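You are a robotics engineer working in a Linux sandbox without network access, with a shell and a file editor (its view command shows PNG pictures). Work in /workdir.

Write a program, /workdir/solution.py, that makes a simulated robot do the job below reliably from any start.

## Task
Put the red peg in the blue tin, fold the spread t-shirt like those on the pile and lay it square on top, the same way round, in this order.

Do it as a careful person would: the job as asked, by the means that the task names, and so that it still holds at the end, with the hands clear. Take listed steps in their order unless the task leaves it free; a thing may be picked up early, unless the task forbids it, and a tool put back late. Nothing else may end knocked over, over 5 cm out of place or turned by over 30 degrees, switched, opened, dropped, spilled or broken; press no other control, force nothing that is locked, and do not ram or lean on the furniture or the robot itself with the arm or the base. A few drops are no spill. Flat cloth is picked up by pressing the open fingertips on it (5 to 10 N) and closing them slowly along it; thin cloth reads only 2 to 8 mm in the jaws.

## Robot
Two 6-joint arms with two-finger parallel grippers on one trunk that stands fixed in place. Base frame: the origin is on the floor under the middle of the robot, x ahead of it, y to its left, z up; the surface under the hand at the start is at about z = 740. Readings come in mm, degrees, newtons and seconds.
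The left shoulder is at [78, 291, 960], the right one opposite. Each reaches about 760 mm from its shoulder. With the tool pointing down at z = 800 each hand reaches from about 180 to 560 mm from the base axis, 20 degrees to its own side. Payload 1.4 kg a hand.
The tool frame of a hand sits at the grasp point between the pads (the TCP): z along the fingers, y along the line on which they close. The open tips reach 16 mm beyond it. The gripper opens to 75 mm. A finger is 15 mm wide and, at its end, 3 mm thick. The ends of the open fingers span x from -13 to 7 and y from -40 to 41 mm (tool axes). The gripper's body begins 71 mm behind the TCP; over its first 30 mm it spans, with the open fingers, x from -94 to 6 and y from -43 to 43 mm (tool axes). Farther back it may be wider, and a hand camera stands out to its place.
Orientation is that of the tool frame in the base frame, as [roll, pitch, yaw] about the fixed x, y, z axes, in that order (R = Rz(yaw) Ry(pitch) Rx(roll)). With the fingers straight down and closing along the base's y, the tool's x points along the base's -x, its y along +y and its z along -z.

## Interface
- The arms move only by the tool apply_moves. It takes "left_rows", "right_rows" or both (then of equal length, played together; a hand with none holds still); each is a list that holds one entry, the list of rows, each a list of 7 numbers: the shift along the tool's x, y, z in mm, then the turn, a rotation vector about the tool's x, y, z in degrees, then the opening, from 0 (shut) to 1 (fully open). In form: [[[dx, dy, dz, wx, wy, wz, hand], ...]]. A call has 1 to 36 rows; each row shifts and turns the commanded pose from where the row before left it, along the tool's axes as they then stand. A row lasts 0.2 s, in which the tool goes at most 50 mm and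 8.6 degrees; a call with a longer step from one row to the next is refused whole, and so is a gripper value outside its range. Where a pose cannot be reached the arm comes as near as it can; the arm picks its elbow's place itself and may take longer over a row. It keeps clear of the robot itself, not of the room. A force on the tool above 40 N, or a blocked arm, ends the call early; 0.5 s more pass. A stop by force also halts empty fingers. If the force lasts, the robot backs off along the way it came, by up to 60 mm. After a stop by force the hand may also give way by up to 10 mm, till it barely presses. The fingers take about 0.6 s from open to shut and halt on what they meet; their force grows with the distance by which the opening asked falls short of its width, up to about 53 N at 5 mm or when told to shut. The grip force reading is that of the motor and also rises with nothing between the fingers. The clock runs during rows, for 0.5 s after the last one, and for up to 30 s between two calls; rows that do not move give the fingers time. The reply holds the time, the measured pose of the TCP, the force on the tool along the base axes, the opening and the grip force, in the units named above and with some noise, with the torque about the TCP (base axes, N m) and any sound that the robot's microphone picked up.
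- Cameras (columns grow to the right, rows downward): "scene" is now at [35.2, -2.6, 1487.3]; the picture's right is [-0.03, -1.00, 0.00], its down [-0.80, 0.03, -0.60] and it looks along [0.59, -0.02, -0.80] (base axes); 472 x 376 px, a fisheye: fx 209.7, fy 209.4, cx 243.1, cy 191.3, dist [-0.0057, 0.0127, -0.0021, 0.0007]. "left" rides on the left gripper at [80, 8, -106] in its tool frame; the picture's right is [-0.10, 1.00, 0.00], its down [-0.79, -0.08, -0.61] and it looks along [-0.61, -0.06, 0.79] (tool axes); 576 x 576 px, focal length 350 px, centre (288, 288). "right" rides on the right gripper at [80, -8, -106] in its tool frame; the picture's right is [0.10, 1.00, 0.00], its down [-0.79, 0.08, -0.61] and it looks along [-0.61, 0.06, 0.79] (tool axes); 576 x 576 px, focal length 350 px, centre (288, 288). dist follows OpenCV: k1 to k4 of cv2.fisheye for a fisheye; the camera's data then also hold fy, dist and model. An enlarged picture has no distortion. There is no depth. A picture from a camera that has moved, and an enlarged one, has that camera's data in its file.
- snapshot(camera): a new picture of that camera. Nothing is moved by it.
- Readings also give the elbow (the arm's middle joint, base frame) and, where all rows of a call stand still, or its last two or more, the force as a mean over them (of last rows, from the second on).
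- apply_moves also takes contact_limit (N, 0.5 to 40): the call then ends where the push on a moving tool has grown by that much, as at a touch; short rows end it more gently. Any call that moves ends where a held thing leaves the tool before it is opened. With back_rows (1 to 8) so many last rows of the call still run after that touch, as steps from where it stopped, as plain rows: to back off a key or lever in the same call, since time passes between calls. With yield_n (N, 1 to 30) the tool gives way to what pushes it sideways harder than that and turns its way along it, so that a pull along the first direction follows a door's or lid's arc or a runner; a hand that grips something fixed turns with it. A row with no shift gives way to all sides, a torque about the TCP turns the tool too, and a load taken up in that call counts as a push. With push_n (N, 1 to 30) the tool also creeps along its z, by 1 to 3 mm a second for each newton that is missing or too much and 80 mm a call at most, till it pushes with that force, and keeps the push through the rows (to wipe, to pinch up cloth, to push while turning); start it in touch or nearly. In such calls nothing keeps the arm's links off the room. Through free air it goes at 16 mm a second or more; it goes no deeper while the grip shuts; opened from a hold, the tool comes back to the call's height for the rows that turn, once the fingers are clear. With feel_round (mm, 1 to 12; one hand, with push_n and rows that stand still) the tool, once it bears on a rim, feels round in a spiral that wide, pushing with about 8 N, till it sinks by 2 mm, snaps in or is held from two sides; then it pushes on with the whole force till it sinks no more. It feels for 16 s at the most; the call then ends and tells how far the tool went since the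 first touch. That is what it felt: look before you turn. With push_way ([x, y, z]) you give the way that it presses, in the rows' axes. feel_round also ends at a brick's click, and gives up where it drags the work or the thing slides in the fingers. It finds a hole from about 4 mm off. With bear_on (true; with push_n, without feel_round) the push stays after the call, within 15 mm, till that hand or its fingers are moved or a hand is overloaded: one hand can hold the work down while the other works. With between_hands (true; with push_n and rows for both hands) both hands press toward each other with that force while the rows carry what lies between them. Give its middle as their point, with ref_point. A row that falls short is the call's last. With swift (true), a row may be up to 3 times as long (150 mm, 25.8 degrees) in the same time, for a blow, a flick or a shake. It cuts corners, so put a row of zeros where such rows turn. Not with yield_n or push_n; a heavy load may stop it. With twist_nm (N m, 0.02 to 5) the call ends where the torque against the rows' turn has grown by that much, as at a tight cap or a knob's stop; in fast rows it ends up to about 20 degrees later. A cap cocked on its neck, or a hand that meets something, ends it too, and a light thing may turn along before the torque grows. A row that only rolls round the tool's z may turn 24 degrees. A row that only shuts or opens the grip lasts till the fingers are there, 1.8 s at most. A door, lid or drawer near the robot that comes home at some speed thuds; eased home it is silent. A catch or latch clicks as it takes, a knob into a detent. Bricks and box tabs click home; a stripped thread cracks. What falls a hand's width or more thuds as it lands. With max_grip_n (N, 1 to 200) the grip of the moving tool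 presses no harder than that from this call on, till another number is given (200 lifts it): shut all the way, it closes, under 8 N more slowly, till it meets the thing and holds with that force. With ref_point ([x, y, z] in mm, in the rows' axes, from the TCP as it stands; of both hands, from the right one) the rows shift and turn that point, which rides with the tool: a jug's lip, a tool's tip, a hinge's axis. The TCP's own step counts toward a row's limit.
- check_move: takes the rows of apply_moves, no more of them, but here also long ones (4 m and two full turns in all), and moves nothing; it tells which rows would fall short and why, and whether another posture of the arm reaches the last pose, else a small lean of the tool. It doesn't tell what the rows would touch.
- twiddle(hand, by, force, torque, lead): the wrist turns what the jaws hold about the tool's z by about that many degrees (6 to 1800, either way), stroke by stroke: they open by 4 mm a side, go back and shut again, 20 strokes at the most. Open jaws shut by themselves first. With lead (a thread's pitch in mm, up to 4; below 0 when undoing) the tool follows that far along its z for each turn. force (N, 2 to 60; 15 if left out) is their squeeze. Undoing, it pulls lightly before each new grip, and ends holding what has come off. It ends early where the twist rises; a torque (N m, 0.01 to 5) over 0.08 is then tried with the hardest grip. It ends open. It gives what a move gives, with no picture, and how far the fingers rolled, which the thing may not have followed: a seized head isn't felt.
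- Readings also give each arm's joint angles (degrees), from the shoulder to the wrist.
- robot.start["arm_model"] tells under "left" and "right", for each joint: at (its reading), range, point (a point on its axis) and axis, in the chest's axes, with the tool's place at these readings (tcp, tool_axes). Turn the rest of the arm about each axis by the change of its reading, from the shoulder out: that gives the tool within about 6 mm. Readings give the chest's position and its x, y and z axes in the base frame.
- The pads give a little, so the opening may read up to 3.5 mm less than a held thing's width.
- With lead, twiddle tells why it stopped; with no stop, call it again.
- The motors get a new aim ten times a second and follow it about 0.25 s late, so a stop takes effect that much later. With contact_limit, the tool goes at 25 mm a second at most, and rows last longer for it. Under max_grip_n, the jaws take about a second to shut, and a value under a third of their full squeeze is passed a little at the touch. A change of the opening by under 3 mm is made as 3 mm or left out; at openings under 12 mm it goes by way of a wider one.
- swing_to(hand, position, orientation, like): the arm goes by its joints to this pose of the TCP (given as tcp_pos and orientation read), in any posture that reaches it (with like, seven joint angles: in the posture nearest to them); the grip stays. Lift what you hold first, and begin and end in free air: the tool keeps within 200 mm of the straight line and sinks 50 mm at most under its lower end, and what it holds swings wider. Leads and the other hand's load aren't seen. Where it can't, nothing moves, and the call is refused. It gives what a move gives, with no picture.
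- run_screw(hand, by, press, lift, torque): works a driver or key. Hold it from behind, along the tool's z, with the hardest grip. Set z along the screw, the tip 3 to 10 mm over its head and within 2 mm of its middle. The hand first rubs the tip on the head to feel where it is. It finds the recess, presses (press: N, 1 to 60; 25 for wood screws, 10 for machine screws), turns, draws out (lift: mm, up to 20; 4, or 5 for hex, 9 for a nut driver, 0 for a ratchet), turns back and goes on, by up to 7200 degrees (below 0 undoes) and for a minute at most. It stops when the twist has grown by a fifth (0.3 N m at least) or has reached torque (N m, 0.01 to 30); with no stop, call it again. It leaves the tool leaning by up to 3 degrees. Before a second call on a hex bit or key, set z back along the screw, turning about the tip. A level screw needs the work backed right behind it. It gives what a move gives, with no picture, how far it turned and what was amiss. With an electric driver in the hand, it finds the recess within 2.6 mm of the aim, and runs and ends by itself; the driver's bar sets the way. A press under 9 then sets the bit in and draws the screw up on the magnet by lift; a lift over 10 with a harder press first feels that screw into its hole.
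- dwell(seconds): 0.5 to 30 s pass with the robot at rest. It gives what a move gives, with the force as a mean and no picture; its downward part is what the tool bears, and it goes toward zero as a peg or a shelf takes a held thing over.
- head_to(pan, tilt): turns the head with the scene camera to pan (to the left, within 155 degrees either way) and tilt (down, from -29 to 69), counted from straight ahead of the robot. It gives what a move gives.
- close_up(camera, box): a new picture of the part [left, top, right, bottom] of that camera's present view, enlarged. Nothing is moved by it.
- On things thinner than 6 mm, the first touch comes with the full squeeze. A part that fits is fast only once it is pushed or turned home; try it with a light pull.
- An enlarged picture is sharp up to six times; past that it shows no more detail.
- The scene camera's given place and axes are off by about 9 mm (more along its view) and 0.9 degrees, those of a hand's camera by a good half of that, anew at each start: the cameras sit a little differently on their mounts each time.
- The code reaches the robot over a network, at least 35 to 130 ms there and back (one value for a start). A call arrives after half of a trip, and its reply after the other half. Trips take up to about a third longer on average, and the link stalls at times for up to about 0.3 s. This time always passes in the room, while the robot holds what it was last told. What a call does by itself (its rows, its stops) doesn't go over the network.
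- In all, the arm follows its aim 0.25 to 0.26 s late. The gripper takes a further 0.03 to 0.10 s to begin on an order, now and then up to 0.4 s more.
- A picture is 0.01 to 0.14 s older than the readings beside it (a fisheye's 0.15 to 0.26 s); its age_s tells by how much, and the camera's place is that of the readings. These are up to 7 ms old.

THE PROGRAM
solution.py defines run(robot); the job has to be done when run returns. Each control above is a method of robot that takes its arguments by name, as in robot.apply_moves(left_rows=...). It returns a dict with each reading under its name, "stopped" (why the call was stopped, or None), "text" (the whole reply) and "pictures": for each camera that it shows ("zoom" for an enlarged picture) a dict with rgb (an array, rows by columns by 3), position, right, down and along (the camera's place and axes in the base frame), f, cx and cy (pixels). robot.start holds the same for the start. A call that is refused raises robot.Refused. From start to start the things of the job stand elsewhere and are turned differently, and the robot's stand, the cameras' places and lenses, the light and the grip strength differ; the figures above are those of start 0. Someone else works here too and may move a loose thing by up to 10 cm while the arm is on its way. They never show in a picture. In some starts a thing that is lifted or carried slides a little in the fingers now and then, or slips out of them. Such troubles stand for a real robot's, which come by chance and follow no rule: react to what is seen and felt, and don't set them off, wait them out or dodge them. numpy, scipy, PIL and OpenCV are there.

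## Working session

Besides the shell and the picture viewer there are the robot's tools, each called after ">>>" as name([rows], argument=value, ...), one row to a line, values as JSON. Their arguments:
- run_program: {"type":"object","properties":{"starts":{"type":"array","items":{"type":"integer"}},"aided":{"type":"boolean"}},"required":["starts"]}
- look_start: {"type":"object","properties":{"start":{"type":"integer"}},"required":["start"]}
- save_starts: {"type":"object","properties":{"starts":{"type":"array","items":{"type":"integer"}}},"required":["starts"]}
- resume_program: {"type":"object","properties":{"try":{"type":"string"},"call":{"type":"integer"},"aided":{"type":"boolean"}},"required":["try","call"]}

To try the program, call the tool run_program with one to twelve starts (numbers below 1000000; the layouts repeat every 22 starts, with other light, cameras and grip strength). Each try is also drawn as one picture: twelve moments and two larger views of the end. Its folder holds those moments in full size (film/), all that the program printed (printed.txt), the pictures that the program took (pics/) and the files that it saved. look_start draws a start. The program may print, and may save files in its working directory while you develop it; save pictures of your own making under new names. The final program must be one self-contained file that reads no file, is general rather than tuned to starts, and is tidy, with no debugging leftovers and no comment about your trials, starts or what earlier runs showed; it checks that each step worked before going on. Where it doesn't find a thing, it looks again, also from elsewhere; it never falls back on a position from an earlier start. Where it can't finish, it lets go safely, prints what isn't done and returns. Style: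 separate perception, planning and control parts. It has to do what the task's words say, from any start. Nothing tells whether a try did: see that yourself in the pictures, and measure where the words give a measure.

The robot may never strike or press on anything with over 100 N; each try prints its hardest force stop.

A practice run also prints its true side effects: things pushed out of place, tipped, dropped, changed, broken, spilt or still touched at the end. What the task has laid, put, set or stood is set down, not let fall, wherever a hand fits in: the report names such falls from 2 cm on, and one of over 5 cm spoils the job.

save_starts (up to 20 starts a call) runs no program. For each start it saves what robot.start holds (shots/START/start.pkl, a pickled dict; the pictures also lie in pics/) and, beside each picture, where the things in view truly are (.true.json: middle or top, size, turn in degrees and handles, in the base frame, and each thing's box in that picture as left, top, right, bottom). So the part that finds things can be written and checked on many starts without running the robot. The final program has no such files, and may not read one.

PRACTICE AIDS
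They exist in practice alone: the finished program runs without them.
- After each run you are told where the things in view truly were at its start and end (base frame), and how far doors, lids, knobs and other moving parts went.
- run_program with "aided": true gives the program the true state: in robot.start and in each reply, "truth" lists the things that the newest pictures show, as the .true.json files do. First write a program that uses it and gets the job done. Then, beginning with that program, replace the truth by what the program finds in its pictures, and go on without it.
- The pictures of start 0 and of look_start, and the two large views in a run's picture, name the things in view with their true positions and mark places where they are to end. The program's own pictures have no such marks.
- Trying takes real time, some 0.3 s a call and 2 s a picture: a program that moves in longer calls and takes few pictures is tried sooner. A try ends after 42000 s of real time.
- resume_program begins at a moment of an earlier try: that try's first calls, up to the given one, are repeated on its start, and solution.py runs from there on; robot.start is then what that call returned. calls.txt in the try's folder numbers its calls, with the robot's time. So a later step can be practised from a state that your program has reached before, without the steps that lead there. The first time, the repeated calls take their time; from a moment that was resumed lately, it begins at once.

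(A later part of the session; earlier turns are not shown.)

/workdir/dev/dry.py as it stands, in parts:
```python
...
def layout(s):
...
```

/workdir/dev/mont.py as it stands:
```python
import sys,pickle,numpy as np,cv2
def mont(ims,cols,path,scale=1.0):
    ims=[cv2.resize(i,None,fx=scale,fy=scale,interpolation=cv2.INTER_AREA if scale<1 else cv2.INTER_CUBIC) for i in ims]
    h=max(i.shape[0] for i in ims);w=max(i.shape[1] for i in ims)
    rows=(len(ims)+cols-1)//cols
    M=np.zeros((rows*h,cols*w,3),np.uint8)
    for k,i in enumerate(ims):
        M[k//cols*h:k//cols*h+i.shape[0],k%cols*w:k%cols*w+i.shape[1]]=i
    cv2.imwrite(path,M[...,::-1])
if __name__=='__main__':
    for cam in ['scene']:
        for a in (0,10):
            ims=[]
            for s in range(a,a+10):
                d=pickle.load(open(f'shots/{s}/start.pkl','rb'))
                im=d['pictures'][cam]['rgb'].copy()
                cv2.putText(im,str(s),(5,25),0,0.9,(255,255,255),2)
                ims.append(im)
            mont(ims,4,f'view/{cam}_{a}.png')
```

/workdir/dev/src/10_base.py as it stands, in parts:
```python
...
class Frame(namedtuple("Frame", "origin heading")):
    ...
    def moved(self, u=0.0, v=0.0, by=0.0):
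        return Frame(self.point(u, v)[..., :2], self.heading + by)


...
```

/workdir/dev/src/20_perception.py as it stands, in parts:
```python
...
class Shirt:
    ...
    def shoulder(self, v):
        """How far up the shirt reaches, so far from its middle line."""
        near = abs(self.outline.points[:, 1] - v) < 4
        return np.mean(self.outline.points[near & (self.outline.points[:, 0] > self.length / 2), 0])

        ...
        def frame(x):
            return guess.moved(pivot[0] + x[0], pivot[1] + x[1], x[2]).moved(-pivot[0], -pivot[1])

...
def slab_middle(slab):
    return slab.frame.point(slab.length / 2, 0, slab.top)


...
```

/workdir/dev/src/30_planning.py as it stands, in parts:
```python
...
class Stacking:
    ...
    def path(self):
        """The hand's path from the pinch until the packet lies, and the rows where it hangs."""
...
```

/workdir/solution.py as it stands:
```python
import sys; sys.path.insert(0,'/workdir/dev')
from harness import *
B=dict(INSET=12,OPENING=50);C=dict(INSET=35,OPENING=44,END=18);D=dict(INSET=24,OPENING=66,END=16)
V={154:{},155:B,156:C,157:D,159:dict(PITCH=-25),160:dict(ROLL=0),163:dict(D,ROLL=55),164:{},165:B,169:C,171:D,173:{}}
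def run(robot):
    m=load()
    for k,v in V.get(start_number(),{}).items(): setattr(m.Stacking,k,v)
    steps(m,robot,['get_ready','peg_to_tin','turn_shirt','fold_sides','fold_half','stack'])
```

```bash
cd /workdir; cat dev/src/40_control.py dev/src/50_job.py; cat dev/dry.py dev/t2.py dev/show.py
```

```text
# ======================================================================
# Control
# ======================================================================

class Rig:
    """Moves the hands along paths of true poses, making up for the joints' errors."""

    # How far a joint trails its command: so many degrees, and more for each N m of load.
    DRAG = np.array([0.2, 0.1, 0.1, 0.7, 0.35, 1.4])
    DRAG_PER_LOAD = np.array([0.0, 0.12, 0.12, 0.6, 0.0, 0.0])

    def __init__(self, robot):
        self.robot, self.reading = robot, robot.start
        self.arms = {hand: Arm(robot.start, hand) for hand in HANDS}
        self.aim = {hand: self.joints(hand) for hand in HANDS}      # true joint angles
        self.command = {hand: self.arms[hand].pose(self.aim[hand]) for hand in HANDS}
        self.sense = {hand: np.zeros(6) for hand in HANDS}          # of each joint's last motion
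        self.opening = {hand: min(self.gap(hand), FULL_OPENING) for hand in HANDS}

    def call(self, name, **arguments):
        reply = getattr(self.robot, name)(**arguments)
        if "left_tcp_pos" in reply:
            self.reading = reply
        return reply

    def joints(self, hand):
        return np.array(self.reading[hand + "_joint angles"], float)[Arm.USED]

    def true_joints(self, hand):
        return self.joints(hand) + self.arms[hand].error(self.joints(hand))

    def pose(self, hand):
        return self.arms[hand].pose(self.true_joints(hand))

    def aimed(self, hand):
        return self.arms[hand].pose(self.aim[hand])

    def gap(self, hand):
        return self.reading[hand + "_finger_gap"]

    def anchor(self, hand, pose=None):
        """Send a free hand to an absolute pose, after which its command is known exactly."""
        arm = self.arms[hand]
        aim = self.aim[hand] if pose is None else arm.solve(pose)[0]
        joints = aim - arm.error(aim)
        command = arm.pose(joints)
        self.call("swing_to", hand=hand, like=np.insert(joints, 2, 0).tolist(),
                  position=(command.tip - command.axes @ FINGERTIPS).tolist(),
                  orientation=Rotation.from_matrix(command.axes).as_euler("xyz", degrees=True).tolist())
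        self.sense[hand] = np.clip((joints - self.joints(hand)) / self.drag(hand, aim), -1, 1)
        self.aim[hand], self.command[hand] = aim, command

    def drag(self, hand, joints):
        return self.DRAG + self.DRAG_PER_LOAD * abs(self.arms[hand].loads(joints))

    def commands(self, hand, aims):
        """The joint commands that bring an arm to these true angles, one after the other."""
        arm, sense, senses = self.arms[hand], self.sense[hand], []
        for step in np.diff(aims, axis=0, prepend=self.aim[hand][None]):
            sense = np.clip(sense + step / 0.25, -1, 1)
            senses.append(sense)
        joints = aims - arm.error(aims) + np.array(senses) * self.drag(hand, aims)
        return np.clip(joints, arm.limits[:, 0], arm.limits[:, 1]), sense

    def rows(self, aims, openings):
        """Rows for joint paths of equal length, split where a step would be too long."""
        paths, senses, pieces = {}, {}, 1
        for hand, path in aims.items():
            joints, senses[hand] = self.commands(hand, path)
            joints = np.r_[[self.arms[hand].solve(self.command[hand])[0]], joints]
            pose = self.arms[hand].pose(joints)
            shift = norm(np.diff(pose.tip, axis=0))
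            twist = norm(turn_vector(inverse(pose.axes[:-1]) @ pose.axes[1:]))
            pieces = np.maximum(pieces, np.ceil(np.maximum(shift / 45, twist / 8.2))).astype(int)
            paths[hand] = np.c_[joints, np.r_[self.opening[hand], openings[hand]]]
        marks = np.concatenate([i + np.arange(1, n + 1) / n for i, n in enumerate(pieces)])
        rows, ends = {}, {}
        for hand, path in paths.items():
            path = np.stack([np.interp(marks, np.arange(len(path)), c) for c in path.T], 1)
            pose, last = self.arms[hand].pose(path[:, :6]), self.command[hand]
            axes = np.r_[[last.axes], pose.axes]
            centres = np.r_[[last.tip], pose.tip] - axes @ FINGERTIPS
            back = inverse(axes[:-1])
            rows[hand] = np.c_[apply(back, np.diff(centres, axis=0)), turn_vector(back @ axes[1:]),
                               np.clip(path[:, 6] / FULL_OPENING, 0, 1)]
            ends[hand] = Pose(pose.tip[-1], pose.axes[-1]), senses[hand]
        return rows, ends

    def play(self, aims, opening=None, **options):
        """Run the arms through true joint angles, a row each; opening in mm, one or one a row."""
        count = len(next(iter(aims.values())))
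        openings = {hand: np.broadcast_to(self.opening[hand] if opening is None else opening, count)
                    for hand in aims}
        rows, ends = self.rows(aims, openings)
        for first in range(0, len(next(iter(rows.values()))), 36):
            reply = self.call("apply_moves", **options, **{
                hand + "_rows": [part[first:first + 36].tolist()] for hand, part in rows.items()})
            short = [line for line in reply["text"].splitlines() if "out of reach" in line]
            if reply["stopped"] or short:
                for hand in aims:
                    self.aim[hand] = self.true_joints(hand)
                    self.command[hand] = self.arms[hand].pose(self.joints(hand))
                raise Trouble("a move ended early: " + (reply["stopped"] or short[0]))
        for hand in aims:
            self.command[hand], self.sense[hand] = ends[hand]
            self.aim[hand], self.opening[hand] = aims[hand][-1], openings[hand][-1]

    def solve(self, paths):
        aims = {}
        for hand, path in paths.items():
            aims[hand], margin = self.arms[hand].solve(path)
            if np.min(margin) < -1:
                raise Trouble(f"the {hand} hand cannot reach where it should go")
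        return aims

    def follow(self, paths, opening=None, **options):
        self.play(self.solve(paths), opening, **options)

    def shift(self, offsets, rows, opening=None, **options):
        """Move hands straight by these offsets in so many rows."""
        shares = np.arange(1, rows + 1)[:, None] / rows
        poses = {hand: self.aimed(hand) for hand in offsets}
        self.follow({hand: Pose(pose.tip + shares * offsets[hand], np.stack([pose.axes] * rows))
                     for hand, pose in poses.items()}, opening, **options)

    def travel(self, goals, opening=None, rows=2):
        """Move hands to poses in so many rows or more, never lower than the start or the goal."""
        ends = self.solve(goals)
        rows = max(rows, *(int(np.ceil(abs(end - self.aim[hand]).max() / 6)) for hand, end in ends.items()))
        shares = np.arange(1, rows + 1)[:, None] / rows
        aims = {}
        for hand, end in ends.items():
            path = self.arms[hand].pose(self.aim[hand] + shares * (end - self.aim[hand]))
            floor = min(self.aimed(hand).tip[2], goals[hand].tip[2])
            aims[hand] = self.arms[hand].solve(path._replace(
                tip=at_height(path.tip, np.maximum(path.tip[:, 2], floor))))[0]
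        self.play(aims, opening)

    def settle(self, hands, tolerance=2.0):
        """Nudge free hands until their fingertips are over the places aimed at."""
        goals = {hand: self.aim[hand] for hand in hands}
        nudges = {hand: np.zeros(6) for hand in hands}
        for _ in range(3):
            off = [hand for hand in hands
                   if norm((self.pose(hand).tip - self.arms[hand].pose(goals[hand]).tip)[:2]) > tolerance]
            if not off:
                break
            for hand in off:
                nudges[hand] += 0.8 * (goals[hand] - self.true_joints(hand))
            self.play({hand: (goals[hand] + nudges[hand])[None] for hand in off})


class Eyes:
    """Takes pictures and places their cameras where the calibration found them."""

    def __init__(self, rig):
        self.rig = rig
        self.scene_error = np.zeros(6)
        self.shifts = {hand: np.zeros(3) for hand in HANDS}
        self.mounts = {hand: np.eye(3) for hand in HANDS}
        self.fisheye = None

    def aim_head(self, pan, tilt):
        self.rig.call("head_to", pan=pan, tilt=tilt)
        self.fisheye = self.rig.call("snapshot", camera="scene")["pictures"]["scene"]

    def scene(self, points, margin=8):
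        """An enlarged view of the part of the scene that holds these points."""
        pixels = fisheye_pixels(self.fisheye, points)
        middle, half = (pixels.max(0) + pixels.min(0)) / 2, np.ptp(pixels, axis=0).max() / 2 + margin
        size = np.array(self.fisheye["rgb"].shape[1::-1])
        box = np.r_[np.clip(middle - max(half, 30), 0, size), np.clip(middle + max(half, 30), 0, size)]
        view = View(self.rig.call("close_up", camera="scene", box=box.astype(int).tolist())["pictures"]["zoom"])
        return self.corrected(view)

    def corrected(self, view):
        view.origin = view.origin + self.scene_error[:3]
        view.axes = turn(self.scene_error[3:]) @ view.axes
        return view

    def shot(self, hand):
        """A hand's picture with its camera as given."""
        view = View(self.rig.call("snapshot", camera=hand)["pictures"][hand])
        joints = self.rig.joints(hand)
        read = self.rig.arms[hand].pose(joints)
        return Shot(joints, (view.origin - read.tip) @ read.axes, read.axes.T @ view.axes, view)

    def hand(self, hand):
        shot, pose = self.shot(hand), self.rig.pose(hand)
        axes = pose.axes @ self.mounts[hand]
        shot.view.origin = pose.tip + axes @ (shot.origin + self.shifts[hand])
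        shot.view.axes = axes @ shot.axes
        return shot.view



# ======================================================================
# The job
# ======================================================================

WORK_AREA = np.array([[x, y, TABLE_Z] for x in (180, 850) for y in (-800, 450)], float)
HOVER = 25.0            # the fingertips' height over a place before they go down on it
PRESS_DEPTH = 11.0      # aiming so far under the cloth presses on it with 5 to 10 N


def around(points, margin):
    """The corners of a level box that holds the points with a margin."""
    low, high = points.min(0) - margin, points.max(0) + margin
    return np.array([[x, y, points[0, 2]] for x in (low[0], high[0]) for y in (low[1], high[1])])


class Job:
    def __init__(self, robot):
        self.rig = Rig(robot)
        self.eyes, self.arms = Eyes(self.rig), self.rig.arms

    # ---- moves that several steps share ----

    def park(self, *hands):
        self.rig.travel({hand: park_pose(self.arms[hand]) for hand in hands or HANDS})

    def hover(self, paths, opening):
        """Bring the fingertips just over the starts of these paths, one hand after the other."""
        starts = {hand: part(path, 0) for hand, path in paths.items()}
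        for hand in sorted(starts, reverse=True):
            self.rig.travel({hand: above(self.arms[hand], starts[hand], 65)}, opening)
        self.rig.travel({hand: above(self.arms[hand], pose, HOVER) for hand, pose in starts.items()})
        self.rig.settle(list(paths))
        note("hover", {hand: self.rig.pose(hand).tip - raised(pose, 25).tip for hand, pose in starts.items()})

    def press(self, paths, depth):
        self.rig.travel({hand: raised(part(path, 0), -depth) for hand, path in paths.items()}, rows=3)
        note("pressed", {hand: (self.rig.pose(hand).tip - self.rig.aimed(hand).tip, self.rig.reading[hand + "_contact_force"][2]) for hand in paths})

    def pinch(self, paths, opening, depth=PRESS_DEPTH):
        """Pinch the cloth at the starts of the paths, and lift it as far as their third rows."""
        self.press(paths, depth)
        closing = np.r_[0.75, 0.5, 0.25, np.zeros(6)] * opening
        moves = {}
        for hand, path in paths.items():
            moves[hand] = part(path, np.r_[np.zeros(7, int), 1, 2])
            moves[hand].tip[:7, 2] -= depth + 0.3 * np.arange(1, 8)
        self.rig.follow(moves, closing)
        note("pinched", {hand: (self.rig.pose(hand).tip - self.rig.aimed(hand).tip, self.rig.gap(hand)) for hand in paths})

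    def carry(self, paths, stops, watch):
        """Follow the paths on from the pinch, and make sure at each stop that the cloth is still held."""
        for first, last in zip((3, *stops), (*stops, None)):
            self.rig.follow({hand: part(path, np.s_[first:last]) for hand, path in paths.items()})
            note("carried", {hand: (self.rig.pose(hand).tip - self.rig.aimed(hand).tip, self.rig.gap(hand)) for hand in paths})
            peek(self, watch)

    def let_go(self, hands, away):
        """Open the fingers a little and draw them out of the cloth."""
        moves = {}
        for hand in hands:
            pose = self.rig.aimed(hand)
            back = np.array([0, 0, 0, 0, 0.3, 0.65, 1])[:, None]
            tips = pose.tip + back * (away - 30 * pose.axes[:, 2]) + back ** 2 * 25 * UP
            moves[hand] = Pose(tips, np.stack([pose.axes] * len(tips)))
            moves[hand].tip[:4, 2] += 0.3 * np.arange(1, 5)
        self.rig.follow(moves, 20)

    # ---- getting to know the scene ----

    def get_ready(self):
        rig, eyes = self.rig, self.eyes
        eyes.aim_head(-15, 58)
        for hand in HANDS:
            rig.anchor(hand, park_pose(self.arms[hand]))
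        wide = eyes.scene(WORK_AREA)
        table = find_table(wide)
        rough = wide.on_level(cloth_borders(wide, table)[0], CLOTH_Z)
        scene = eyes.scene(rough)
        border = smoothed(cloth_borders(scene, table)[0])
        shirt = Shirt(scene.on_level(border, CLOTH_Z))
        shots = {}
        for hand in HANDS:
            shots[hand] = [eyes.shot(hand)]
            for pose in survey_poses(self.arms[hand], shirt, shots[hand][0]):
                rig.travel({hand: pose}, FULL_OPENING)
                rig.call("dwell", seconds=0.5)
                shots[hand].append(eyes.shot(hand))
            self.park(hand)
            eyes.shifts[hand] = fingertip_shift(shots[hand], rig.gap(hand))
        eyes.scene_error, eyes.mounts, misfit = calibrate(self.arms, shots, eyes.shifts, scene, border)
        note("calibrated", misfit, eyes.scene_error, eyes.shifts, [a.offset for a in self.arms.values()])
        for hand in HANDS:
            rig.aim[hand] = rig.true_joints(hand)
        self.shirt = Shirt(eyes.corrected(scene).on_level(border, CLOTH_Z))
        self.spread = self.shirt.frame
        self.print_at = self.spread.local(scene.on_level(find_print(scene, border), CLOTH_Z))
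        self.table = find_table(eyes.corrected(wide))
        self.tin = find_tin(wide, wide.covered_by(self.table))
        self.pile = self.measure_pile(wide.on_level(cloth_borders(wide, self.table)[1], TABLE_Z + 30))
        s = self.shirt
        note("shirt", s.frame, s.length, s.half_width, s.half_span, self.print_at, "tin", self.tin, "pile", self.pile, slab_middle(self.pile))

    def measure_pile(self, rough):
        """The pile's top shirt; its print gives its height, from two cameras, and its way round."""
        scene = self.eyes.scene(rough, 10)
        border = border_near(scene, rough.mean(0))
        pixel = find_print(scene, border)
        guess = scene.on_level(pixel, TABLE_Z + 40)
        self.rig.travel({"right": lookout(self.arms["right"], guess, 130)})
        self.rig.call("dwell", seconds=0.5)
        view = self.eyes.hand("right")
        self.park("right")
        middle = crossing([(scene, pixel), (view, find_print(view, border_near(view, guess, 5000)))])
        note("print", guess, middle)
        along = rough_block(scene.on_level(border, middle[2]), 0).frame.heading
        slabs = [fit_slab(scene, border, wrap(along + 90 * k), middle[2]) for k in range(4)]
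        return min(slabs, key=lambda slab: norm(
            slab.frame.local(middle) - [slab.length, 0] - self.print_at + [self.shirt.length, 0]))

    def look_at(self, slab):
        """A folded shirt as it lies now, near where it was known to be."""
        view = self.eyes.scene(around(slab_corners(slab), 40))
        border = border_near(view, slab_middle(slab))
        found = fit_slab(view, border, slab.frame.heading, slab.top)
        note("slab", found, "print", found.frame.local(view.on_level(find_print(view, border), slab.top)))
        return found

    def room(self):
        return Room(ring(self.table), ring(tin_rims(self.tin)[:48]), ring(slab_corners(self.pile)))

    # ---- the peg ----

    def off_prints(self, view):
        inner = self.spread.point(*(self.shirt.outline.points * [1, 0.55]).T)
        return view.covered_by(self.table) & ~view.covered_by(inner) & ~view.covered_by(slab_corners(self.pile))

    def peg_to_tin(self):
        rig, eyes, hand = self.rig, self.eyes, "left"
        view = eyes.scene(WORK_AREA * [1, 0.7, 1] + [0, 150, 0])
        peg = find_peg(view, self.off_prints(view))
        for height in (90, 35):
            take, put = plan_peg(self.arms[hand], peg, self.tin)
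            rig.travel({hand: raised(take, height)}, 50)
            view = eyes.hand(hand)
            seen = find_peg(view, self.off_prints(view))
            note("peg", peg, "->", seen)
            peg = seen or peg
        take, put = plan_peg(self.arms[hand], peg, self.tin)
        rig.travel({hand: raised(take, 28)})
        rig.settle([hand])
        rig.shift({hand: -28 * UP}, 3)
        note("at peg", rig.pose(hand).tip - take.tip)
        rig.shift({hand: 0 * UP}, 1, 0, max_grip_n=20)
        held = rig.gap(hand)
        rig.shift({hand: 90 * UP}, 3)
        for height in (90, 55):
            rig.travel({hand: raised(put, height)})
            view = eyes.hand(hand)
            self.tin = find_tin(view, view.covered_by(self.table), self.tin) or self.tin
            tip = rig.pose(hand).tip
            note("gap", held, rig.gap(hand), "tin", self.tin, "peg", find_peg(view, view.covered_by(around(tip[None], 60)), tip[2] - 4), tip)
            put = put._replace(tip=at_height(self.tin.centre, put.tip[2]))
        rig.travel({hand: raised(put, 50)})
        rig.settle([hand])
        rig.shift({hand: -50 * UP}, 4)
        note("at tin", rig.pose(hand).tip - put.tip)
        rig.shift({hand: 0 * UP}, 1, held + 14, max_grip_n=200)
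        rig.shift({hand: 90 * UP}, 3)
        eyes.hand(hand)

    # ---- the shirt ----

    def turn_shirt(self):
        rig = self.rig
        self.fold = SideFold(self.arms, self.shirt, self.pile.width + EXTRA_WIDTH)
        end, paths = plan_slide(self.arms, self.shirt, self.spread, self.fold, self.room())
        self.hover(paths, 15)
        self.press(paths, SLIDE_DEPTH)
        rig.follow({hand: raised(part(path, np.s_[1:]), -SLIDE_DEPTH) for hand, path in paths.items()})
        note("slid", {hand: (rig.pose(hand).tip - path.tip[-1], rig.reading[hand + "_contact_force"]) for hand, path in paths.items()})
        rig.travel({hand: above(self.arms[hand], part(path, -1), 65) for hand, path in paths.items()}, rows=3)
        self.park()
        self.spread = end

    def fold_sides(self):
        shirt, fold = self.shirt, self.fold
        view = self.eyes.scene(self.spread.point(*shirt.outline.points.T), 12)
        edge = view.on_level(view.cloth_edge(800), CLOTH_Z)
        spread, share = shirt.locate(edge, self.spread)
        local = {hand: shirt.locate(edge, spread, at) for hand, at in fold.pinches.items()}
        pinches = {hand: local[hand][0].point(*at) for hand, at in fold.pinches.items()}
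        note("spread", self.spread, spread, share, local, norm(pinches["left"] - pinches["right"]), fold.pinches)
        peek(self, spread.moved(shirt.length / 2), True, 270, 1.1)
        strip = plan_strip(self.arms, shirt, spread, fold, self.room())
        paths, stops = fold.paths(spread, strip, pinches)
        self.hover(paths, fold.OPENING)
        self.pinch(paths, fold.OPENING)
        self.carry(paths, stops[:1], strip.moved(shirt.length / 2))
        self.let_go(HANDS, 0 * UP)
        self.park()
        self.strip = self.look_at(Slab(strip, shirt.length, 2 * fold.half, TABLE_Z + 10, 0))
        peek(self, strip.moved(shirt.length / 2), True, 270, 0.5, "strip")

    def fold_half(self):
        fold = HalfFold(self.arms, self.strip, self.pile.length + EXTRA_LENGTH, self.room())
        paths, hanging = fold.paths()
        self.hover(paths, fold.OPENING)
        self.pinch(paths, fold.OPENING)
        self.carry(paths, [hanging], fold.packet.moved(150))
        self.let_go(HANDS, -15 * toward(fold.packet.heading))
        self.park()
        self.packet = self.look_at(Slab(fold.packet, fold.length, self.strip.width, TABLE_Z + 18, 0))
        peek(self, fold.packet.moved(fold.length / 2), True, 160, 0.9, "packet")

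    def stack(self):
        self.pile = self.look_at(self.pile)
        peek(self, self.pile.frame.moved(self.pile.length / 2), True, 160, 0.9, "pile", self.pile.top)
        plan = Stacking(self.arms["right"], self.packet, self.pile)
        path, stops = plan.path()
        paths = {"right": path}
        self.hover(paths, plan.OPENING)
        self.pinch(paths, plan.OPENING, STACK_DEPTH)
        self.carry(paths, stops, Frame((self.packet.frame.origin + self.pile.frame.origin) / 2, 0))
        self.let_go(["right"], -10 * toward(self.pile.frame.heading))
        self.rig.travel({"right": lookout(self.arms["right"], slab_middle(self.pile), 210)}, FULL_OPENING)
        self.eyes.hand("right")
        self.park()
        self.look_at(self.pile._replace(top=self.pile.top + 18))
        peek(self, self.pile.frame.moved(self.pile.length / 2), True, 160, 0.9, "final", self.pile.top + 15, self.pile)


EXTRA_WIDTH, EXTRA_LENGTH, SLIDE_DEPTH, STACK_DEPTH = 4.0, 4.0, 7.0, 8.0
"""planner dry run over the layouts, with true places"""
import sys;sys.path.insert(0,'/workdir/dev')
from harness import *
import json
os.chdir('/tmp');m=load();globals().update({k:v for k,v in m.__dict__.items() if not k.startswith('__')});m.note=lambda *a:print('   ',*[np.round(x,1) if not isinstance(x,str) else x for x in a])
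D=pickle.load(open('/workdir/runs/006_start3/cal.pkl','rb'));sc=View(D['scene'][2]);S0=Shirt(sc.on_level(smoothed(cloth_borders(sc,find_table(View(D['scene'][0])))[0]),CLOTH_Z))
def layout(s):
    T={}
    for c in ('scene','left','right'):
        for t in json.load(open(f'/workdir/shots/{s}/pics/000_{c}.true.json'))['things']: T[t['name']]=t
    st=pickle.load(open(f'/workdir/shots/{s}/start.pkl','rb'));arms={h:Arm(st,h) for h in HANDS}
    oc=np.array(T['yellow t-shirt']['own_corners']);S0.frame=Frame((oc[0]+oc[1])[:2]/2,6.);c=T['yellow t-shirt']['centre']
    p=T.get('folded yellow t-shirt',dict(centre=[c[0]-70,c[1]-365],yaw=-90))
    pile=Slab(Frame(np.array(p['centre'][:2]),p['yaw']+90).moved(-112),224,180,782,0);tin=Tin(np.array(T['blue tin']['centre'][:2]),50,45)
    table=np.array([[c[0]-263,c[1]-616],[c[0]+487,c[1]-616],[c[0]+487,c[1]+570],[c[0]-263,c[1]+570.]])
    peg=Block(Frame(np.array(T['red peg']['centre'][:2]),T['red peg']['yaw']),72,18,16)
    return arms,S0,pile,tin,peg,Room(ring(table),ring(tin_rims(tin)[:48]),ring(slab_corners(pile)))
def pr(path):
    R=path.axes;yaw=heading_of(-R[...,0]) ;y=R[...,1];roll=np.degrees(np.arcsin(np.clip(y[...,2],-1,1)))
    return roll
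def leans(arm,path,step=5):
    z=path.axes[...,2];return 'm%.0f pf%.0f tilt %s roll %s'%(arm.solve(path)[1].min(),platform_gap(path).min(),np.int32(np.degrees(np.arccos(-z[...,2]))[::step].round()),np.int32(pr(path)[::step].round()))
if __name__=='__main__':
  V=sys.argv[1]=='v'
  if not V: m.note=lambda *a:None
  for s in map(int,sys.argv[1+V:]):
    arms,S,pile,tin,peg,room=layout(s);t=time.time()
    fold=SideFold(arms,S,184.);end,P0=plan_slide(arms,S,S.frame,fold,room)
    strip=plan_strip(arms,S,end,fold,room);P,marks=fold.paths(end,strip,{h:end.point(*a) for h,a in fold.pinches.items()})
    hf=HalfFold(arms,Slab(strip,444,184,750,0),224,room);Q,mk=hf.paths()
    R,mk2=Stacking(arms['right'],Slab(hf.packet,226,184,760,0),pile).path()
    mm=lambda P:[int(arms[h].solve(P[h])[1].min()) for h in HANDS]
    print(s,'strip',strip.moved(222).origin.round(),strip.heading,'packet',hf.packet.origin.round(),hf.packet.heading,'margins',mm(P0),mm(P),mm(Q),int(arms['right'].solve(R)[1].min()),'gap %.0f pf %.0f'%(hands_gap(Q['left'],Q['right']).min(),min(platform_gap(p).min() for p in (Q['left'],Q['right'],R))),'time %.1f'%(time.time()-t))
    if V:
        for h in HANDS: print('    half',h,leans(arms[h],Q[h],3))
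        print('    stack',leans(arms['right'],R,3),mk,mk2)
import sys;sys.path.insert(0,'/workdir/dev')
from harness import *
m=load();j=dry_job(m,'/workdir/runs/009_start132/ck_getready*','/workdir/runs/009_start132/pics/099_zoom')
v=j.eyes.corrected(m.View(pic('/workdir/runs/009_start132/pics/099_zoom')));b=m.border_near(v,np.array([400,-520,780.]));print(v.on_level(m.find_print(v,b),780))
j.pile=m.fit_slab(v,b,0,781);print(j.pile,m.slab_middle(j.pile));j.spread=j.shirt.frame
print(m.lookout(j.arms['right'],m.slab_middle(j.pile),130))
j.turn_shirt()
j.rig.robot.pic=pic('/workdir/runs/009_start132/pics/135_zoom')
m.Job.look_at=lambda s,slab:slab
j.fold_sides();j.fold_half();j.stack();print(j.rig.robot.n,j.rig.robot.rows)
import sys,cv2
sys.path.insert(0,'/workdir/dev')
from mont import mont
cols=int(sys.argv[1]);scale=float(sys.argv[2])
ims=[]
for p in sys.argv[3:]:
    im=cv2.imread(p)[...,::-1].copy()
    cv2.putText(im,p.split('/')[-1][:-4],(4,18),0,0.55,(255,255,255),2)
    ims.append(im)
mont(ims,cols,'/workdir/view/m.png',scale)
```

```bash
cd /workdir; ls runs | tail -30; ls runs/012_start156; cat runs/012_start156/log.txt | cut -c1-260; cat shots/0/pics/000_scene.true.json | head -c 3000
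```

```text
006_start110
006_start2
006_start22
006_start3
006_start4
006_start44
006_start66
006_start88
007_start132
008_start132
009_start132
009_start133
009_start134
009_start135
009_start141
009_start143
010_start132
011_start132
012_start154
012_start155
012_start156
012_start157
012_start159
012_start160
012_start163
012_start164
012_start165
012_start169
012_start171
012_start173
calls.log
calls.txt
ck_foldhalf_235.2.pkl
ck_foldsides_200.4.pkl
ck_getready_122.5.pkl
ck_pegtotin_143.5.pkl
ck_stack_273.7.pkl
ck_turnshirt_165.6.pkl
film
film.png
final.png
log.txt
packet.png
peek01.png
peek02.png
peek03.png
peek05.png
peek06.png
peek09.png
peek10.png
peek11.png
pics
pile.png
printed.txt
solution.py
strip.png
t=115.2 w=381 calibrated 0.72 [ 7.1 -7.8 11.1 -0.1 -0.4 -0.8] {l:[-4.7 -1.9  1.9] r:[-4.3 -3.1  4.6]} ([ 0.5 -2.   0.9 -3.  -1.9 -1.4] [-1.3 -1.3 -0.  -0.7 -1.1  0.8])
t=121.5 w=409 print [ 406.7 -485.5  780. ] [ 407.2 -486.8  778.1]
t=121.5 w=409 shirt ([ 272.6 -165.7] 5.0) 443.8 166.2 257.2 [283.5   1.6] tin ([590.3 226.8] 49.5 38.6) pile (([ 345.7 -469.2] -19.0) 218.6 177.1 778.1 9.2) [ 449.1 -504.8  778.1]
t=122.5 w=414 checkpoint getready
t=124.6 w=425 peg (([349.   78.3] -49.5) 67.3 14.7 15.8) -> (([350.   77.1] -47.7) 71.4 15.3 15.9)
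t=125.8 w=432 peg (([350.   77.1] -47.7) 71.4 15.3 15.9) -> (([351.   75.9] -46.1) 73.6 14.6 15.7)
t=128.7 w=443 at peg [-0.3  0.4 -0.6]
t=136.6 w=481 gap 14.7 14.5 tin ([590.5 223.8] 49.9 38.7) peg (([572.1 230.7] -10.4) 37.3 12.6 15.6) [588.1 229.2 835.9]
t=137.7 w=488 gap 14.7 14.5 tin ([590.3 223.1] 50.1 38.8) peg (([571.6 226.6] -8.3) 40.1 12.9 15.6) [584.2 225.3 797.2]
t=140.0 w=498 at tin [-1.5 -0.4 -2.9]
t=143.5 w=510 checkpoint pegtotin
t=143.5 w=511 cheapest [351.8  40.5] -45.0 0.23 0.27
t=155.9 w=552 hover {l:[-0.3  0.3 -2.7] r:[0.2 0.1 5.7]}
t=157.3 w=565 pressed {l:([-2.8 -1.6  8.2] 7.9) r:([-0.3  0.2  3.7] 3.7)}
t=159.8 w=634 slid {l:([-0.7 -5.7 -1.3] (-4.6 1.00 4.1)) r:([ 7.7  2.2 -0.3] (4.3 -0.40 0.90))}
t=165.6 w=673 checkpoint turnshirt
t=165.6 w=675 spread ([351.8  40.5] -45.0) ([351.4  33.8] -43.4) 0.72 {l:(([355.3  36.4] -44.1) 1.00) r:(([349.6  32.4] -43.2) 1.00)} 393.9 {l:(16.0 -82.5) r:(410.0 -82.5)}
t=165.6 w=678 cheapest [480.   95.6] -105.0 0.19 1.18
t=178.3 w=740 hover {l:[ 1.   1.2 -1.6] r:[-0.8 -0.4 -1. ]}
t=179.4 w=755 pressed {l:([-1.5 -0.9 12.1] 9.3) r:([-0.7  2.3  7.6] 9.1)}
t=182.6 w=919 pinched {l:([ 2.  -4.3  1.4] 3.0) r:([-4.2  3.7  1. ] 3.0)}
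t=186.1 w=1070 carried {l:([ 0.5  0.6 -4. ] 3.0) r:([-4.4  8.4  0. ] 2.80)}
t=192.2 w=1318 carried {l:([-4.5 -4.8 -1.3] 3.0) r:([0.9 2.5 2.1] 2.80)}
t=199.2 w=1377 slab (([468.4  95. ] -106.5) 438.0 165.2 750.0 19.8) print [281.6   1.5]
t=200.4 w=1383 checkpoint foldsides
t=200.4 w=1384 cheapest [521.6 -90.4] -175.0 0.00 0.00
t=213.4 w=1473 hover {l:[ 3.5 -2.4  3.5] r:[-1.9 -0.4  2.5]}
t=214.6 w=1500 pressed {l:([ 6.  -8.2 14.4] 7.2) r:([ 1.2  2.8 12.3] 5.9)}
t=217.7 w=1618 pinched {l:([ 1.3 -0.8  1.2] 3.5) r:([-2.5 -1.9 -2.6] 2.10)}
t=223.2 w=1784 carried {l:([ 1.   0.  -2.8] 3.0) r:([0.2 1.8 1. ] 2.10)}
t=227.3 w=1910 carried {l:([-2.1  0.2 -1.2] 3.0) r:([-5.7  2.7 -1.7] 2.10)}
t=234.0 w=1972 slab (([521.2 -74.2] -174.7) 240.1 266.4 758.0 14.7) print [85.1  2.7]
t=235.2 w=1975 checkpoint foldhalf
t=235.2 w=1977 slab (([ 344.2 -468.7] -19.0) 218.4 177.1 778.1 7.5) print [65.3  3.7]
t=243.3 w=2009 hover {r:[-0.4  1.6 -5. ]}
t=244.5 w=2031 pressed {r:([0.  2.4 8.6] 6.4)}
t=248.1 w=2124 pinched {r:([ 1.   1.4 -0.1] 4.1)}
t=250.8 w=2173 carried {r:([-2.7 -1.9 -4. ] 4.1)}
t=259.9 w=2404 carried {r:([-0.4  4.3 -5.9] 3.9)}
t=264.0 w=2537 carried {r:([ 3.9 -1.9  2.7] 3.9)}
t=272.6 w=2630 slab (([ 340.4 -448.4] -21.4) 232.5 215.4 796.1 19.1) print [ 58.9 -22.5]
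t=273.7 w=2635 checkpoint stack
{"time_s": 0.0, "things": [{"name": "red peg", "centre": [444.0, 122.0, 748.0], "size": [72.0, 18.0, 16.0], "yaw": 6.0, "tilt": 0, "foot_top_z": [740.0, 756.0], "box": [209, 217, 214, 233]}, {"name": "blue tin inside", "top": [420.0, 232.0, 744.0], "size": [84.0, 84.0], "yaw": -24.0}, {"name": "yellow t-shirt", "centre": [501.0, -139.0, 742.0], "corners": [[589.0, 124.0, 743.0], [253.0, 2.0, 742.0], [288.0, -329.0, 742.0], [642.0, -378.0, 743.0]], "top_z": 748.0, "own_corners": [[253.0, 2.0, 742.0], [288.0, -329.0, 742.0], [642.0, -378.0, 743.0], [589.0, 124.0, 743.0]], "lies_open": 1.0, "neck": [703.0, -118.0, 742.0], "box": [211, 175, 329, 269]}, {"name": "blue tin", "centre": [420.0, 232.0, 763.0], "size": [100.0, 100.0, 45.0], "yaw": -114.0, "tilt": 0, "foot_top_z": [740.0, 785.0], "box": [169, 216, 195, 242]}]}
```

View /workdir/start0/pics/000_scene.png

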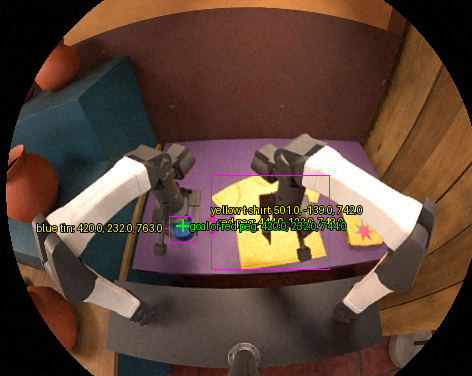

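```bash
cd /workdir/runs; python3 /workdir/dev/show.py 6 0.8 012_start156/{peek01,strip,packet,pile,final}.png 012_start156/peek05.png 012_start157/{peek01,strip,packet,pile,final}.png 012_start157/peek05.png; ls 012_start156/pics | tail -20
```

```text
181_zoom.json
181_zoom.png
182_zoom.json
182_zoom.png
185_zoom.json
185_zoom.png
186_zoom.json
186_zoom.png
194_zoom.json
194_zoom.png
197_zoom.json
197_zoom.png
200_zoom.json
200_zoom.png
203_right.json
203_right.png
205_zoom.json
205_zoom.png
206_zoom.json
206_zoom.png
```

View /workdir/view/m.png

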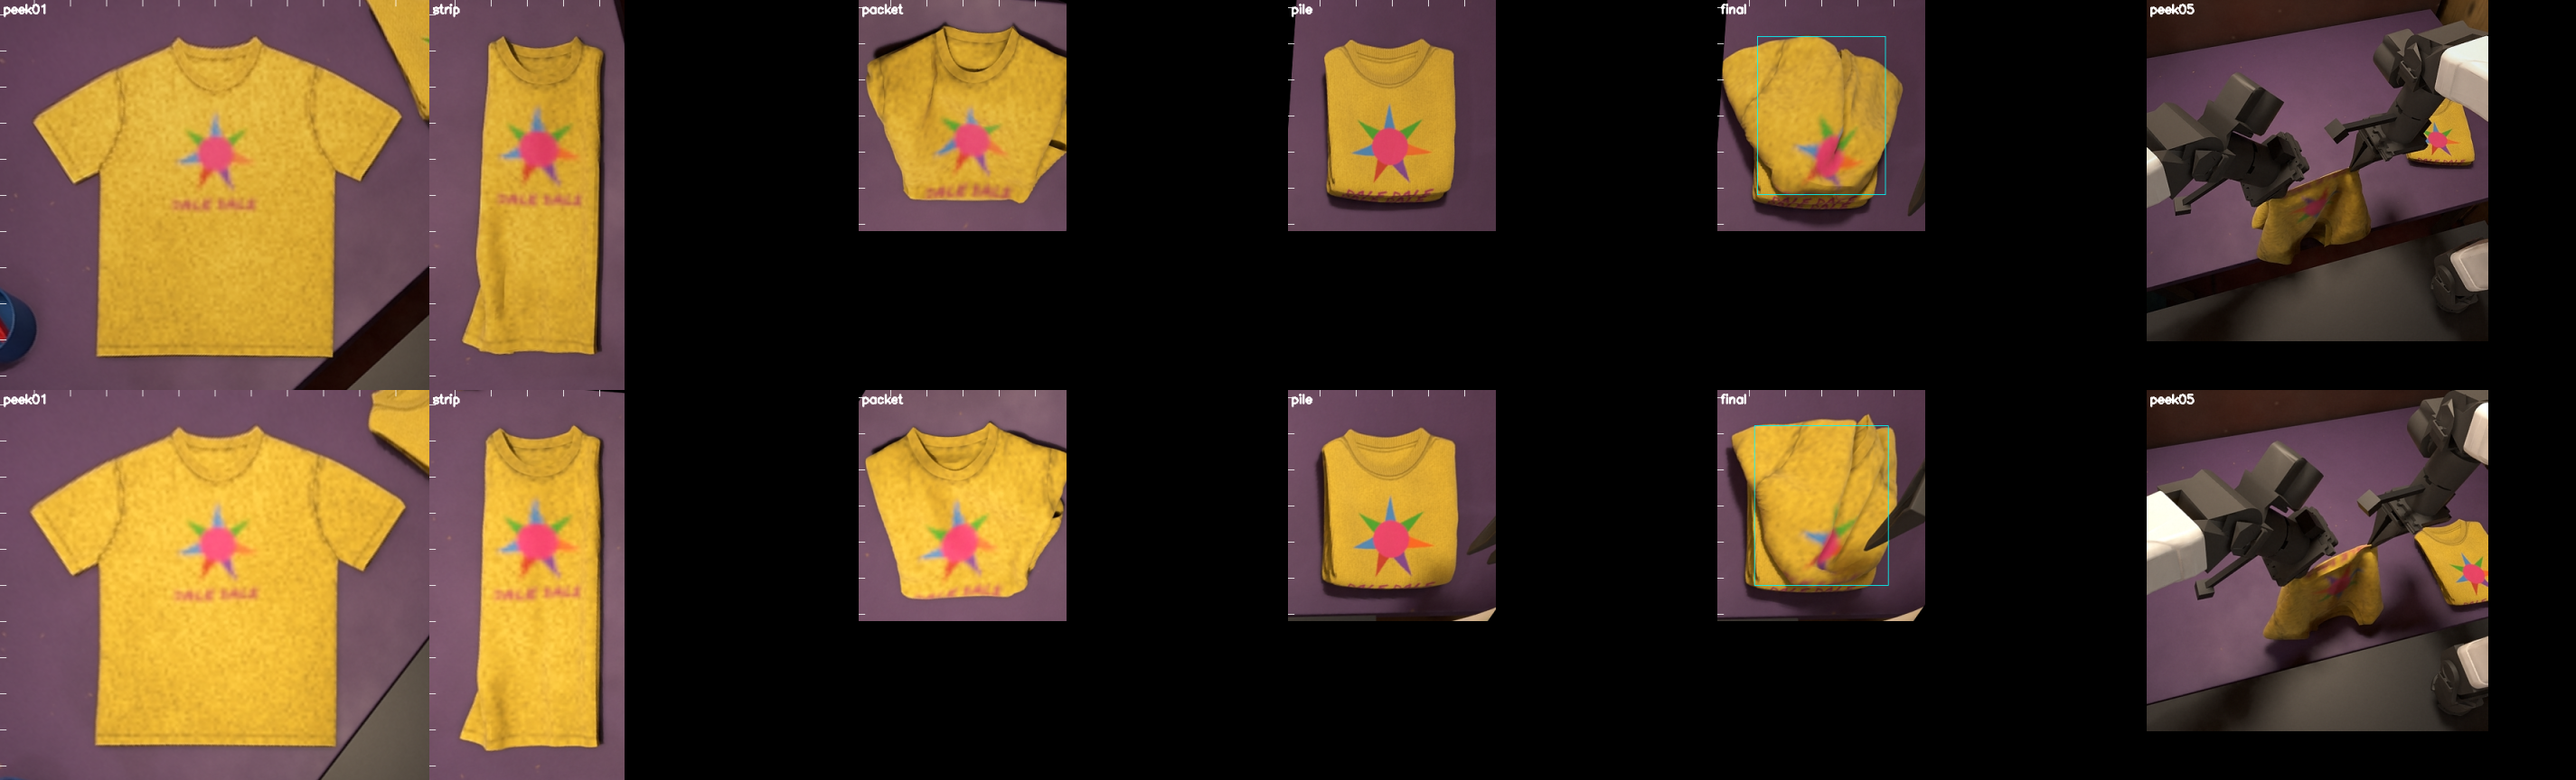

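```bash
cd /workdir/runs; ls 011_start132 010_start132 009_start132 | head -80; cat 011_start132/solution.py | head -70
```

```text
009_start132:
calls.txt
ck_foldsides_194.5.pkl
ck_getready_116.4.pkl
ck_pegtotin_136.2.pkl
ck_turnshirt_154.4.pkl
film
film.png
log.txt
peek01.png
peek02.png
peek03.png
peek04.png
pics
printed.txt
rec.pkl
solution.py

010_start132:
calls.txt
film
film.png
log.txt
peek01.png
peek02.png
peek03.png
pics
printed.txt
solution.py

011_start132:
calls.txt
film
film.png
log.txt
peek01.png
peek02.png
peek03.png
peek04.png
peek05.png
peek06.png
peek07.png
pics
printed.txt
solution.py
import sys; sys.path.insert(0,'/workdir/dev')
from harness import *
def run(robot):
    m=load()
    job,done=begin(m,robot)
    try:
        m.exp_single(job,**{132:{},135:dict(pitch=-42,v=-35)}[start_number()])
    except Exception as e:
        m.note(traceback.format_exc());print('FAILED',repr(e)[:300])
```

```bash
cd /workdir/runs; python3 /workdir/dev/show.py 4 0.7 011_start132/peek0{1,2,3,4,5,6,7}.png; cat 011_start132/log.txt | cut -c1-200
```

```text
t=194.5 w=0 resumed /workdir/runs/009_start132/ck_foldsides_194.5.pkl 0.00
t=194.5 w=3 strip (([ 381.3 -183.8] 80.7) 443.4 176.5 8) -99.3
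t=205.2 w=55 hover {r:[-0.9 -0.4 -1.4]}
t=206.6 w=105 pressed [-1.7  1.5  9.5] (-0.70 0.60 9.8)
t=212.3 w=529 pinched [-1.1  1.   9.3] 4.6
t=212.3 w=535 [ 0.   0.   0.   0.   0.   0.   0.   0.3  1.8  5.3  9.7 12.9 12.9  9.7  5.3  1.8  0.3  0.   0.   0.   0.   0.   0.   0.   0.   0.   0.   0.3  1.5  5. ]
t=215.6 w=738 lifted 4.6
```

View /workdir/view/m.png

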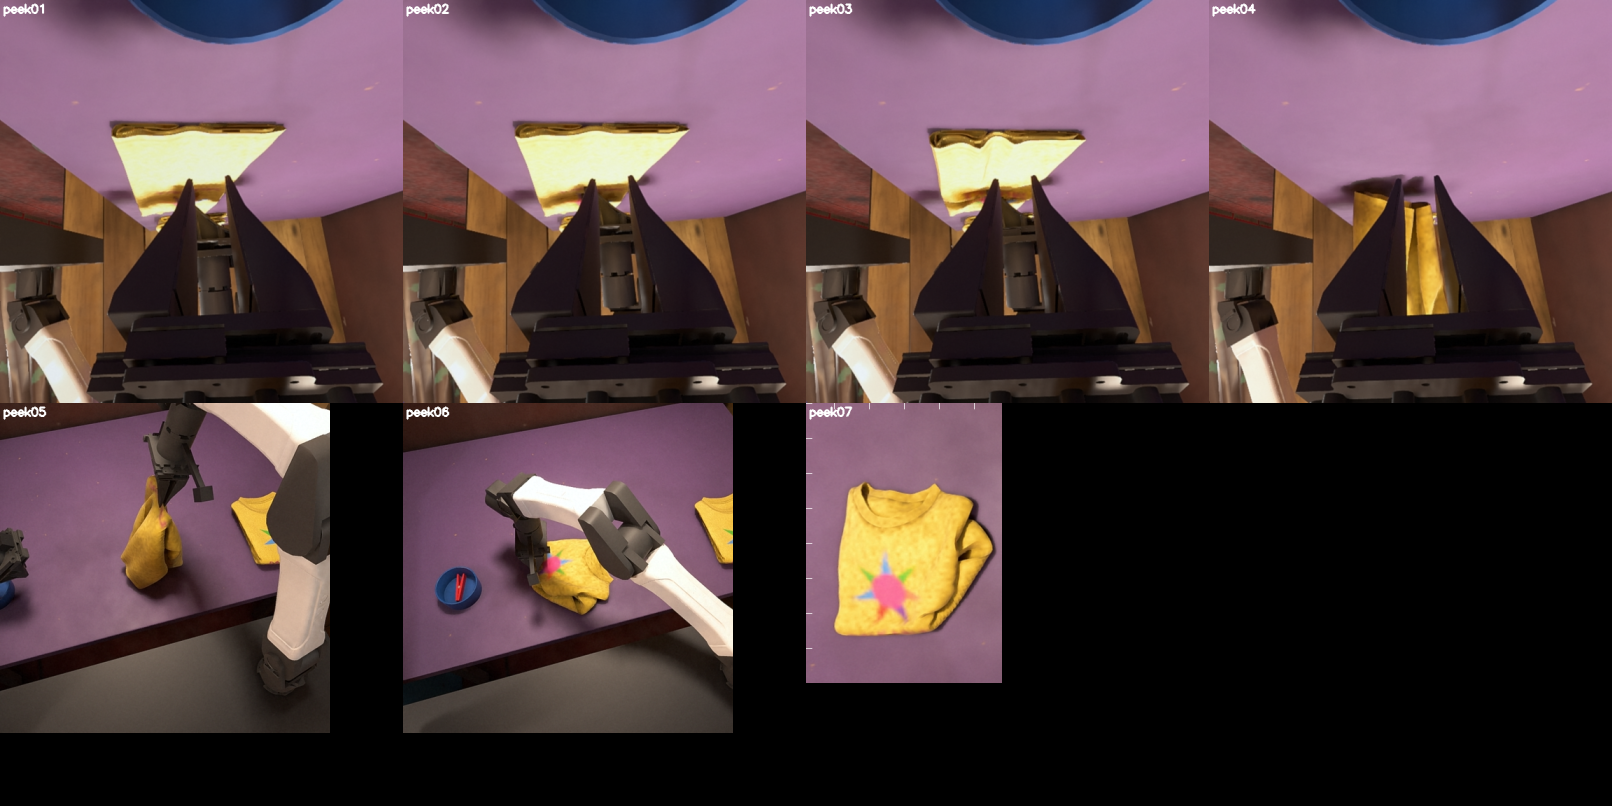

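```bash
cd /workdir; mkdir -p dev/old1; cp dev/src/* dev/old1/; cat > /tmp/a.py <<'E'
import sys;sys.path.insert(0,'/workdir/dev')
from dry import *
for s in range(20):
    arms,S,pile,tin,peg,room=layout(s)
    print(s,'shirt',S.frame.moved(222).origin,'pile',slab_middle(pile)[:2],pile.frame.heading,'tin',tin.centre,'peg',peg.frame.origin,peg.frame.heading)
a=arms['left'];print(a.pivots,a.wrist,a.tip,a.limits,a.home,a.axes)
print(S.length,S.half_width,S.half_span,[round(S.shoulder(v)) for v in (60,70,80,90,100,120)])
E
python3 /tmp/a.py; grep -h "meet" runs/012_start154/*.log runs/012_start154/log.txt | cut -c1-500; ls shots
```

```text
0 shirt [ 491.3 -140.3] pile [ 431. -504.] 0.0 tin [420. 232.] peg [444. 122.] 6.0
1 shirt [ 491.3 -190.3] pile [ 471. -564.] 16.0 tin [555. 174.] peg [498.  79.] -12.0
2 shirt [ 491.3 -140.3] pile [ 431. -504.] 0.0 tin [581. 235.] peg [343.  83.] -46.0
3 shirt [ 441.3 -140.3] pile [ 381. -504.] 0.0 tin [471. 271.] peg [303. 119.] -51.0
4 shirt [ 541.3 -190.3] pile [ 485. -568.] -6.0 tin [514. 177.] peg [450.  71.] -23.0
5 shirt [ 491.3 -190.3] pile [ 470. -571.] -15.0 tin [450. 221.] peg [451.  90.] -19.0
6 shirt [491.3 -90.3] pile [ 406. -441.] -10.0 tin [362. 278.] peg [404. 158.] 6.0
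7 shirt [ 441.3 -140.3] pile [ 381. -504.] 0.0 tin [350. 261.] peg [321.  37.] -10.0
8 shirt [ 541.3 -190.3] pile [ 481. -547.] -26.0 tin [542. 226.] peg [457.  43.] -9.0
9 shirt [491.3 -40.3] pile [ 420. -395.] 10.0 tin [340. 268.] peg [550. 253.] 13.0
10 shirt [ 541.3 -140.3] pile [ 486. -479.] 13.0 tin [481. 226.] peg [503. 110.] -48.0
11 shirt [ 541.3 -240.3] pile [ 469. -583.] -22.0 tin [513. 126.] peg [443.  -4.] 4.0
12 shirt [ 491.3 -190.3] pile [ 431. -554.] 0.0 tin [499. 167.] peg [360.  55.] -1.0
13 shirt [ 491.3 -140.3] pile [ 446. -529.] -17.0 tin [595. 268.] peg [329.  74.] 1.0
14 shirt [ 541.3 -190.3] pile [ 461. -546.] 4.0 tin [546. 196.] peg [369.   2.] 13.0
15 shirt [ 541.3 -190.3] pile [ 504. -591.] -4.0 tin [515. 171.] peg [462.  66.] -31.0
16 shirt [ 491.3 -190.3] pile [ 431. -554.] 0.0 tin [567. 178.] peg [341.  29.] -34.0
17 shirt [ 541.3 -240.3] pile [ 481. -604.] 0.0 tin [501. 151.] peg [473. -33.] -41.0
18 shirt [541.3 -90.3] pile [ 481. -454.] 0.0 tin [386. 256.] peg [373. 135.] 14.0
19 shirt [ 541.3 -190.3] pile [ 468. -549.] 14.0 tin [497. 200.] peg [480.  -3.] -6.0
[[  60.   300.   919. ]
 [  76.6  288.9  959.9]
 [ 152.1  238.4 1207.8]
 [ 361.3   98.4 1191.8]
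 [ 394.4   76.3 1118. ]
 [ 361.5   97.8 1082.5]] [ 361.6   98.2 1117.8] [314.1  96.6 935.6] [[-148.  173.]
 [ -88.  118.]
 [  36.  175.]
 [ -88.   88.]
 [   2.  178.]
 [-118.  118.]] [33.8 20.1 87.3 72.3 89.3 33. ] [[-1.  0. -0.]
 [ 0.  1. -0.]
 [ 0. -0. -1.]]
440.83873168295673 164.08069211800208 254.71608618354503 [436, 429, 425, 420, 417, 409]
apply_moves t=206.2 dt=4.1 real=12 rows=[18] left hand out of reach, approached as far as the arm can: row 18 (row 18: the arm would meet the other arm; short by 8.0 mm and 1.0 degrees) | left joints allow a turn about the tool's z of: [0.0, -70.0] | the left forearm leant on something, up to 7 N
prog.Trouble: a move ended early: left hand out of reach, approached as far as the arm can: row 18 (row 18: the arm would meet the other arm; short by 8.0 mm and 1.0 degrees)
0
1
10
11
12
13
14
15
16
17
18
19
2
3
4
5
6
7
8
9
```

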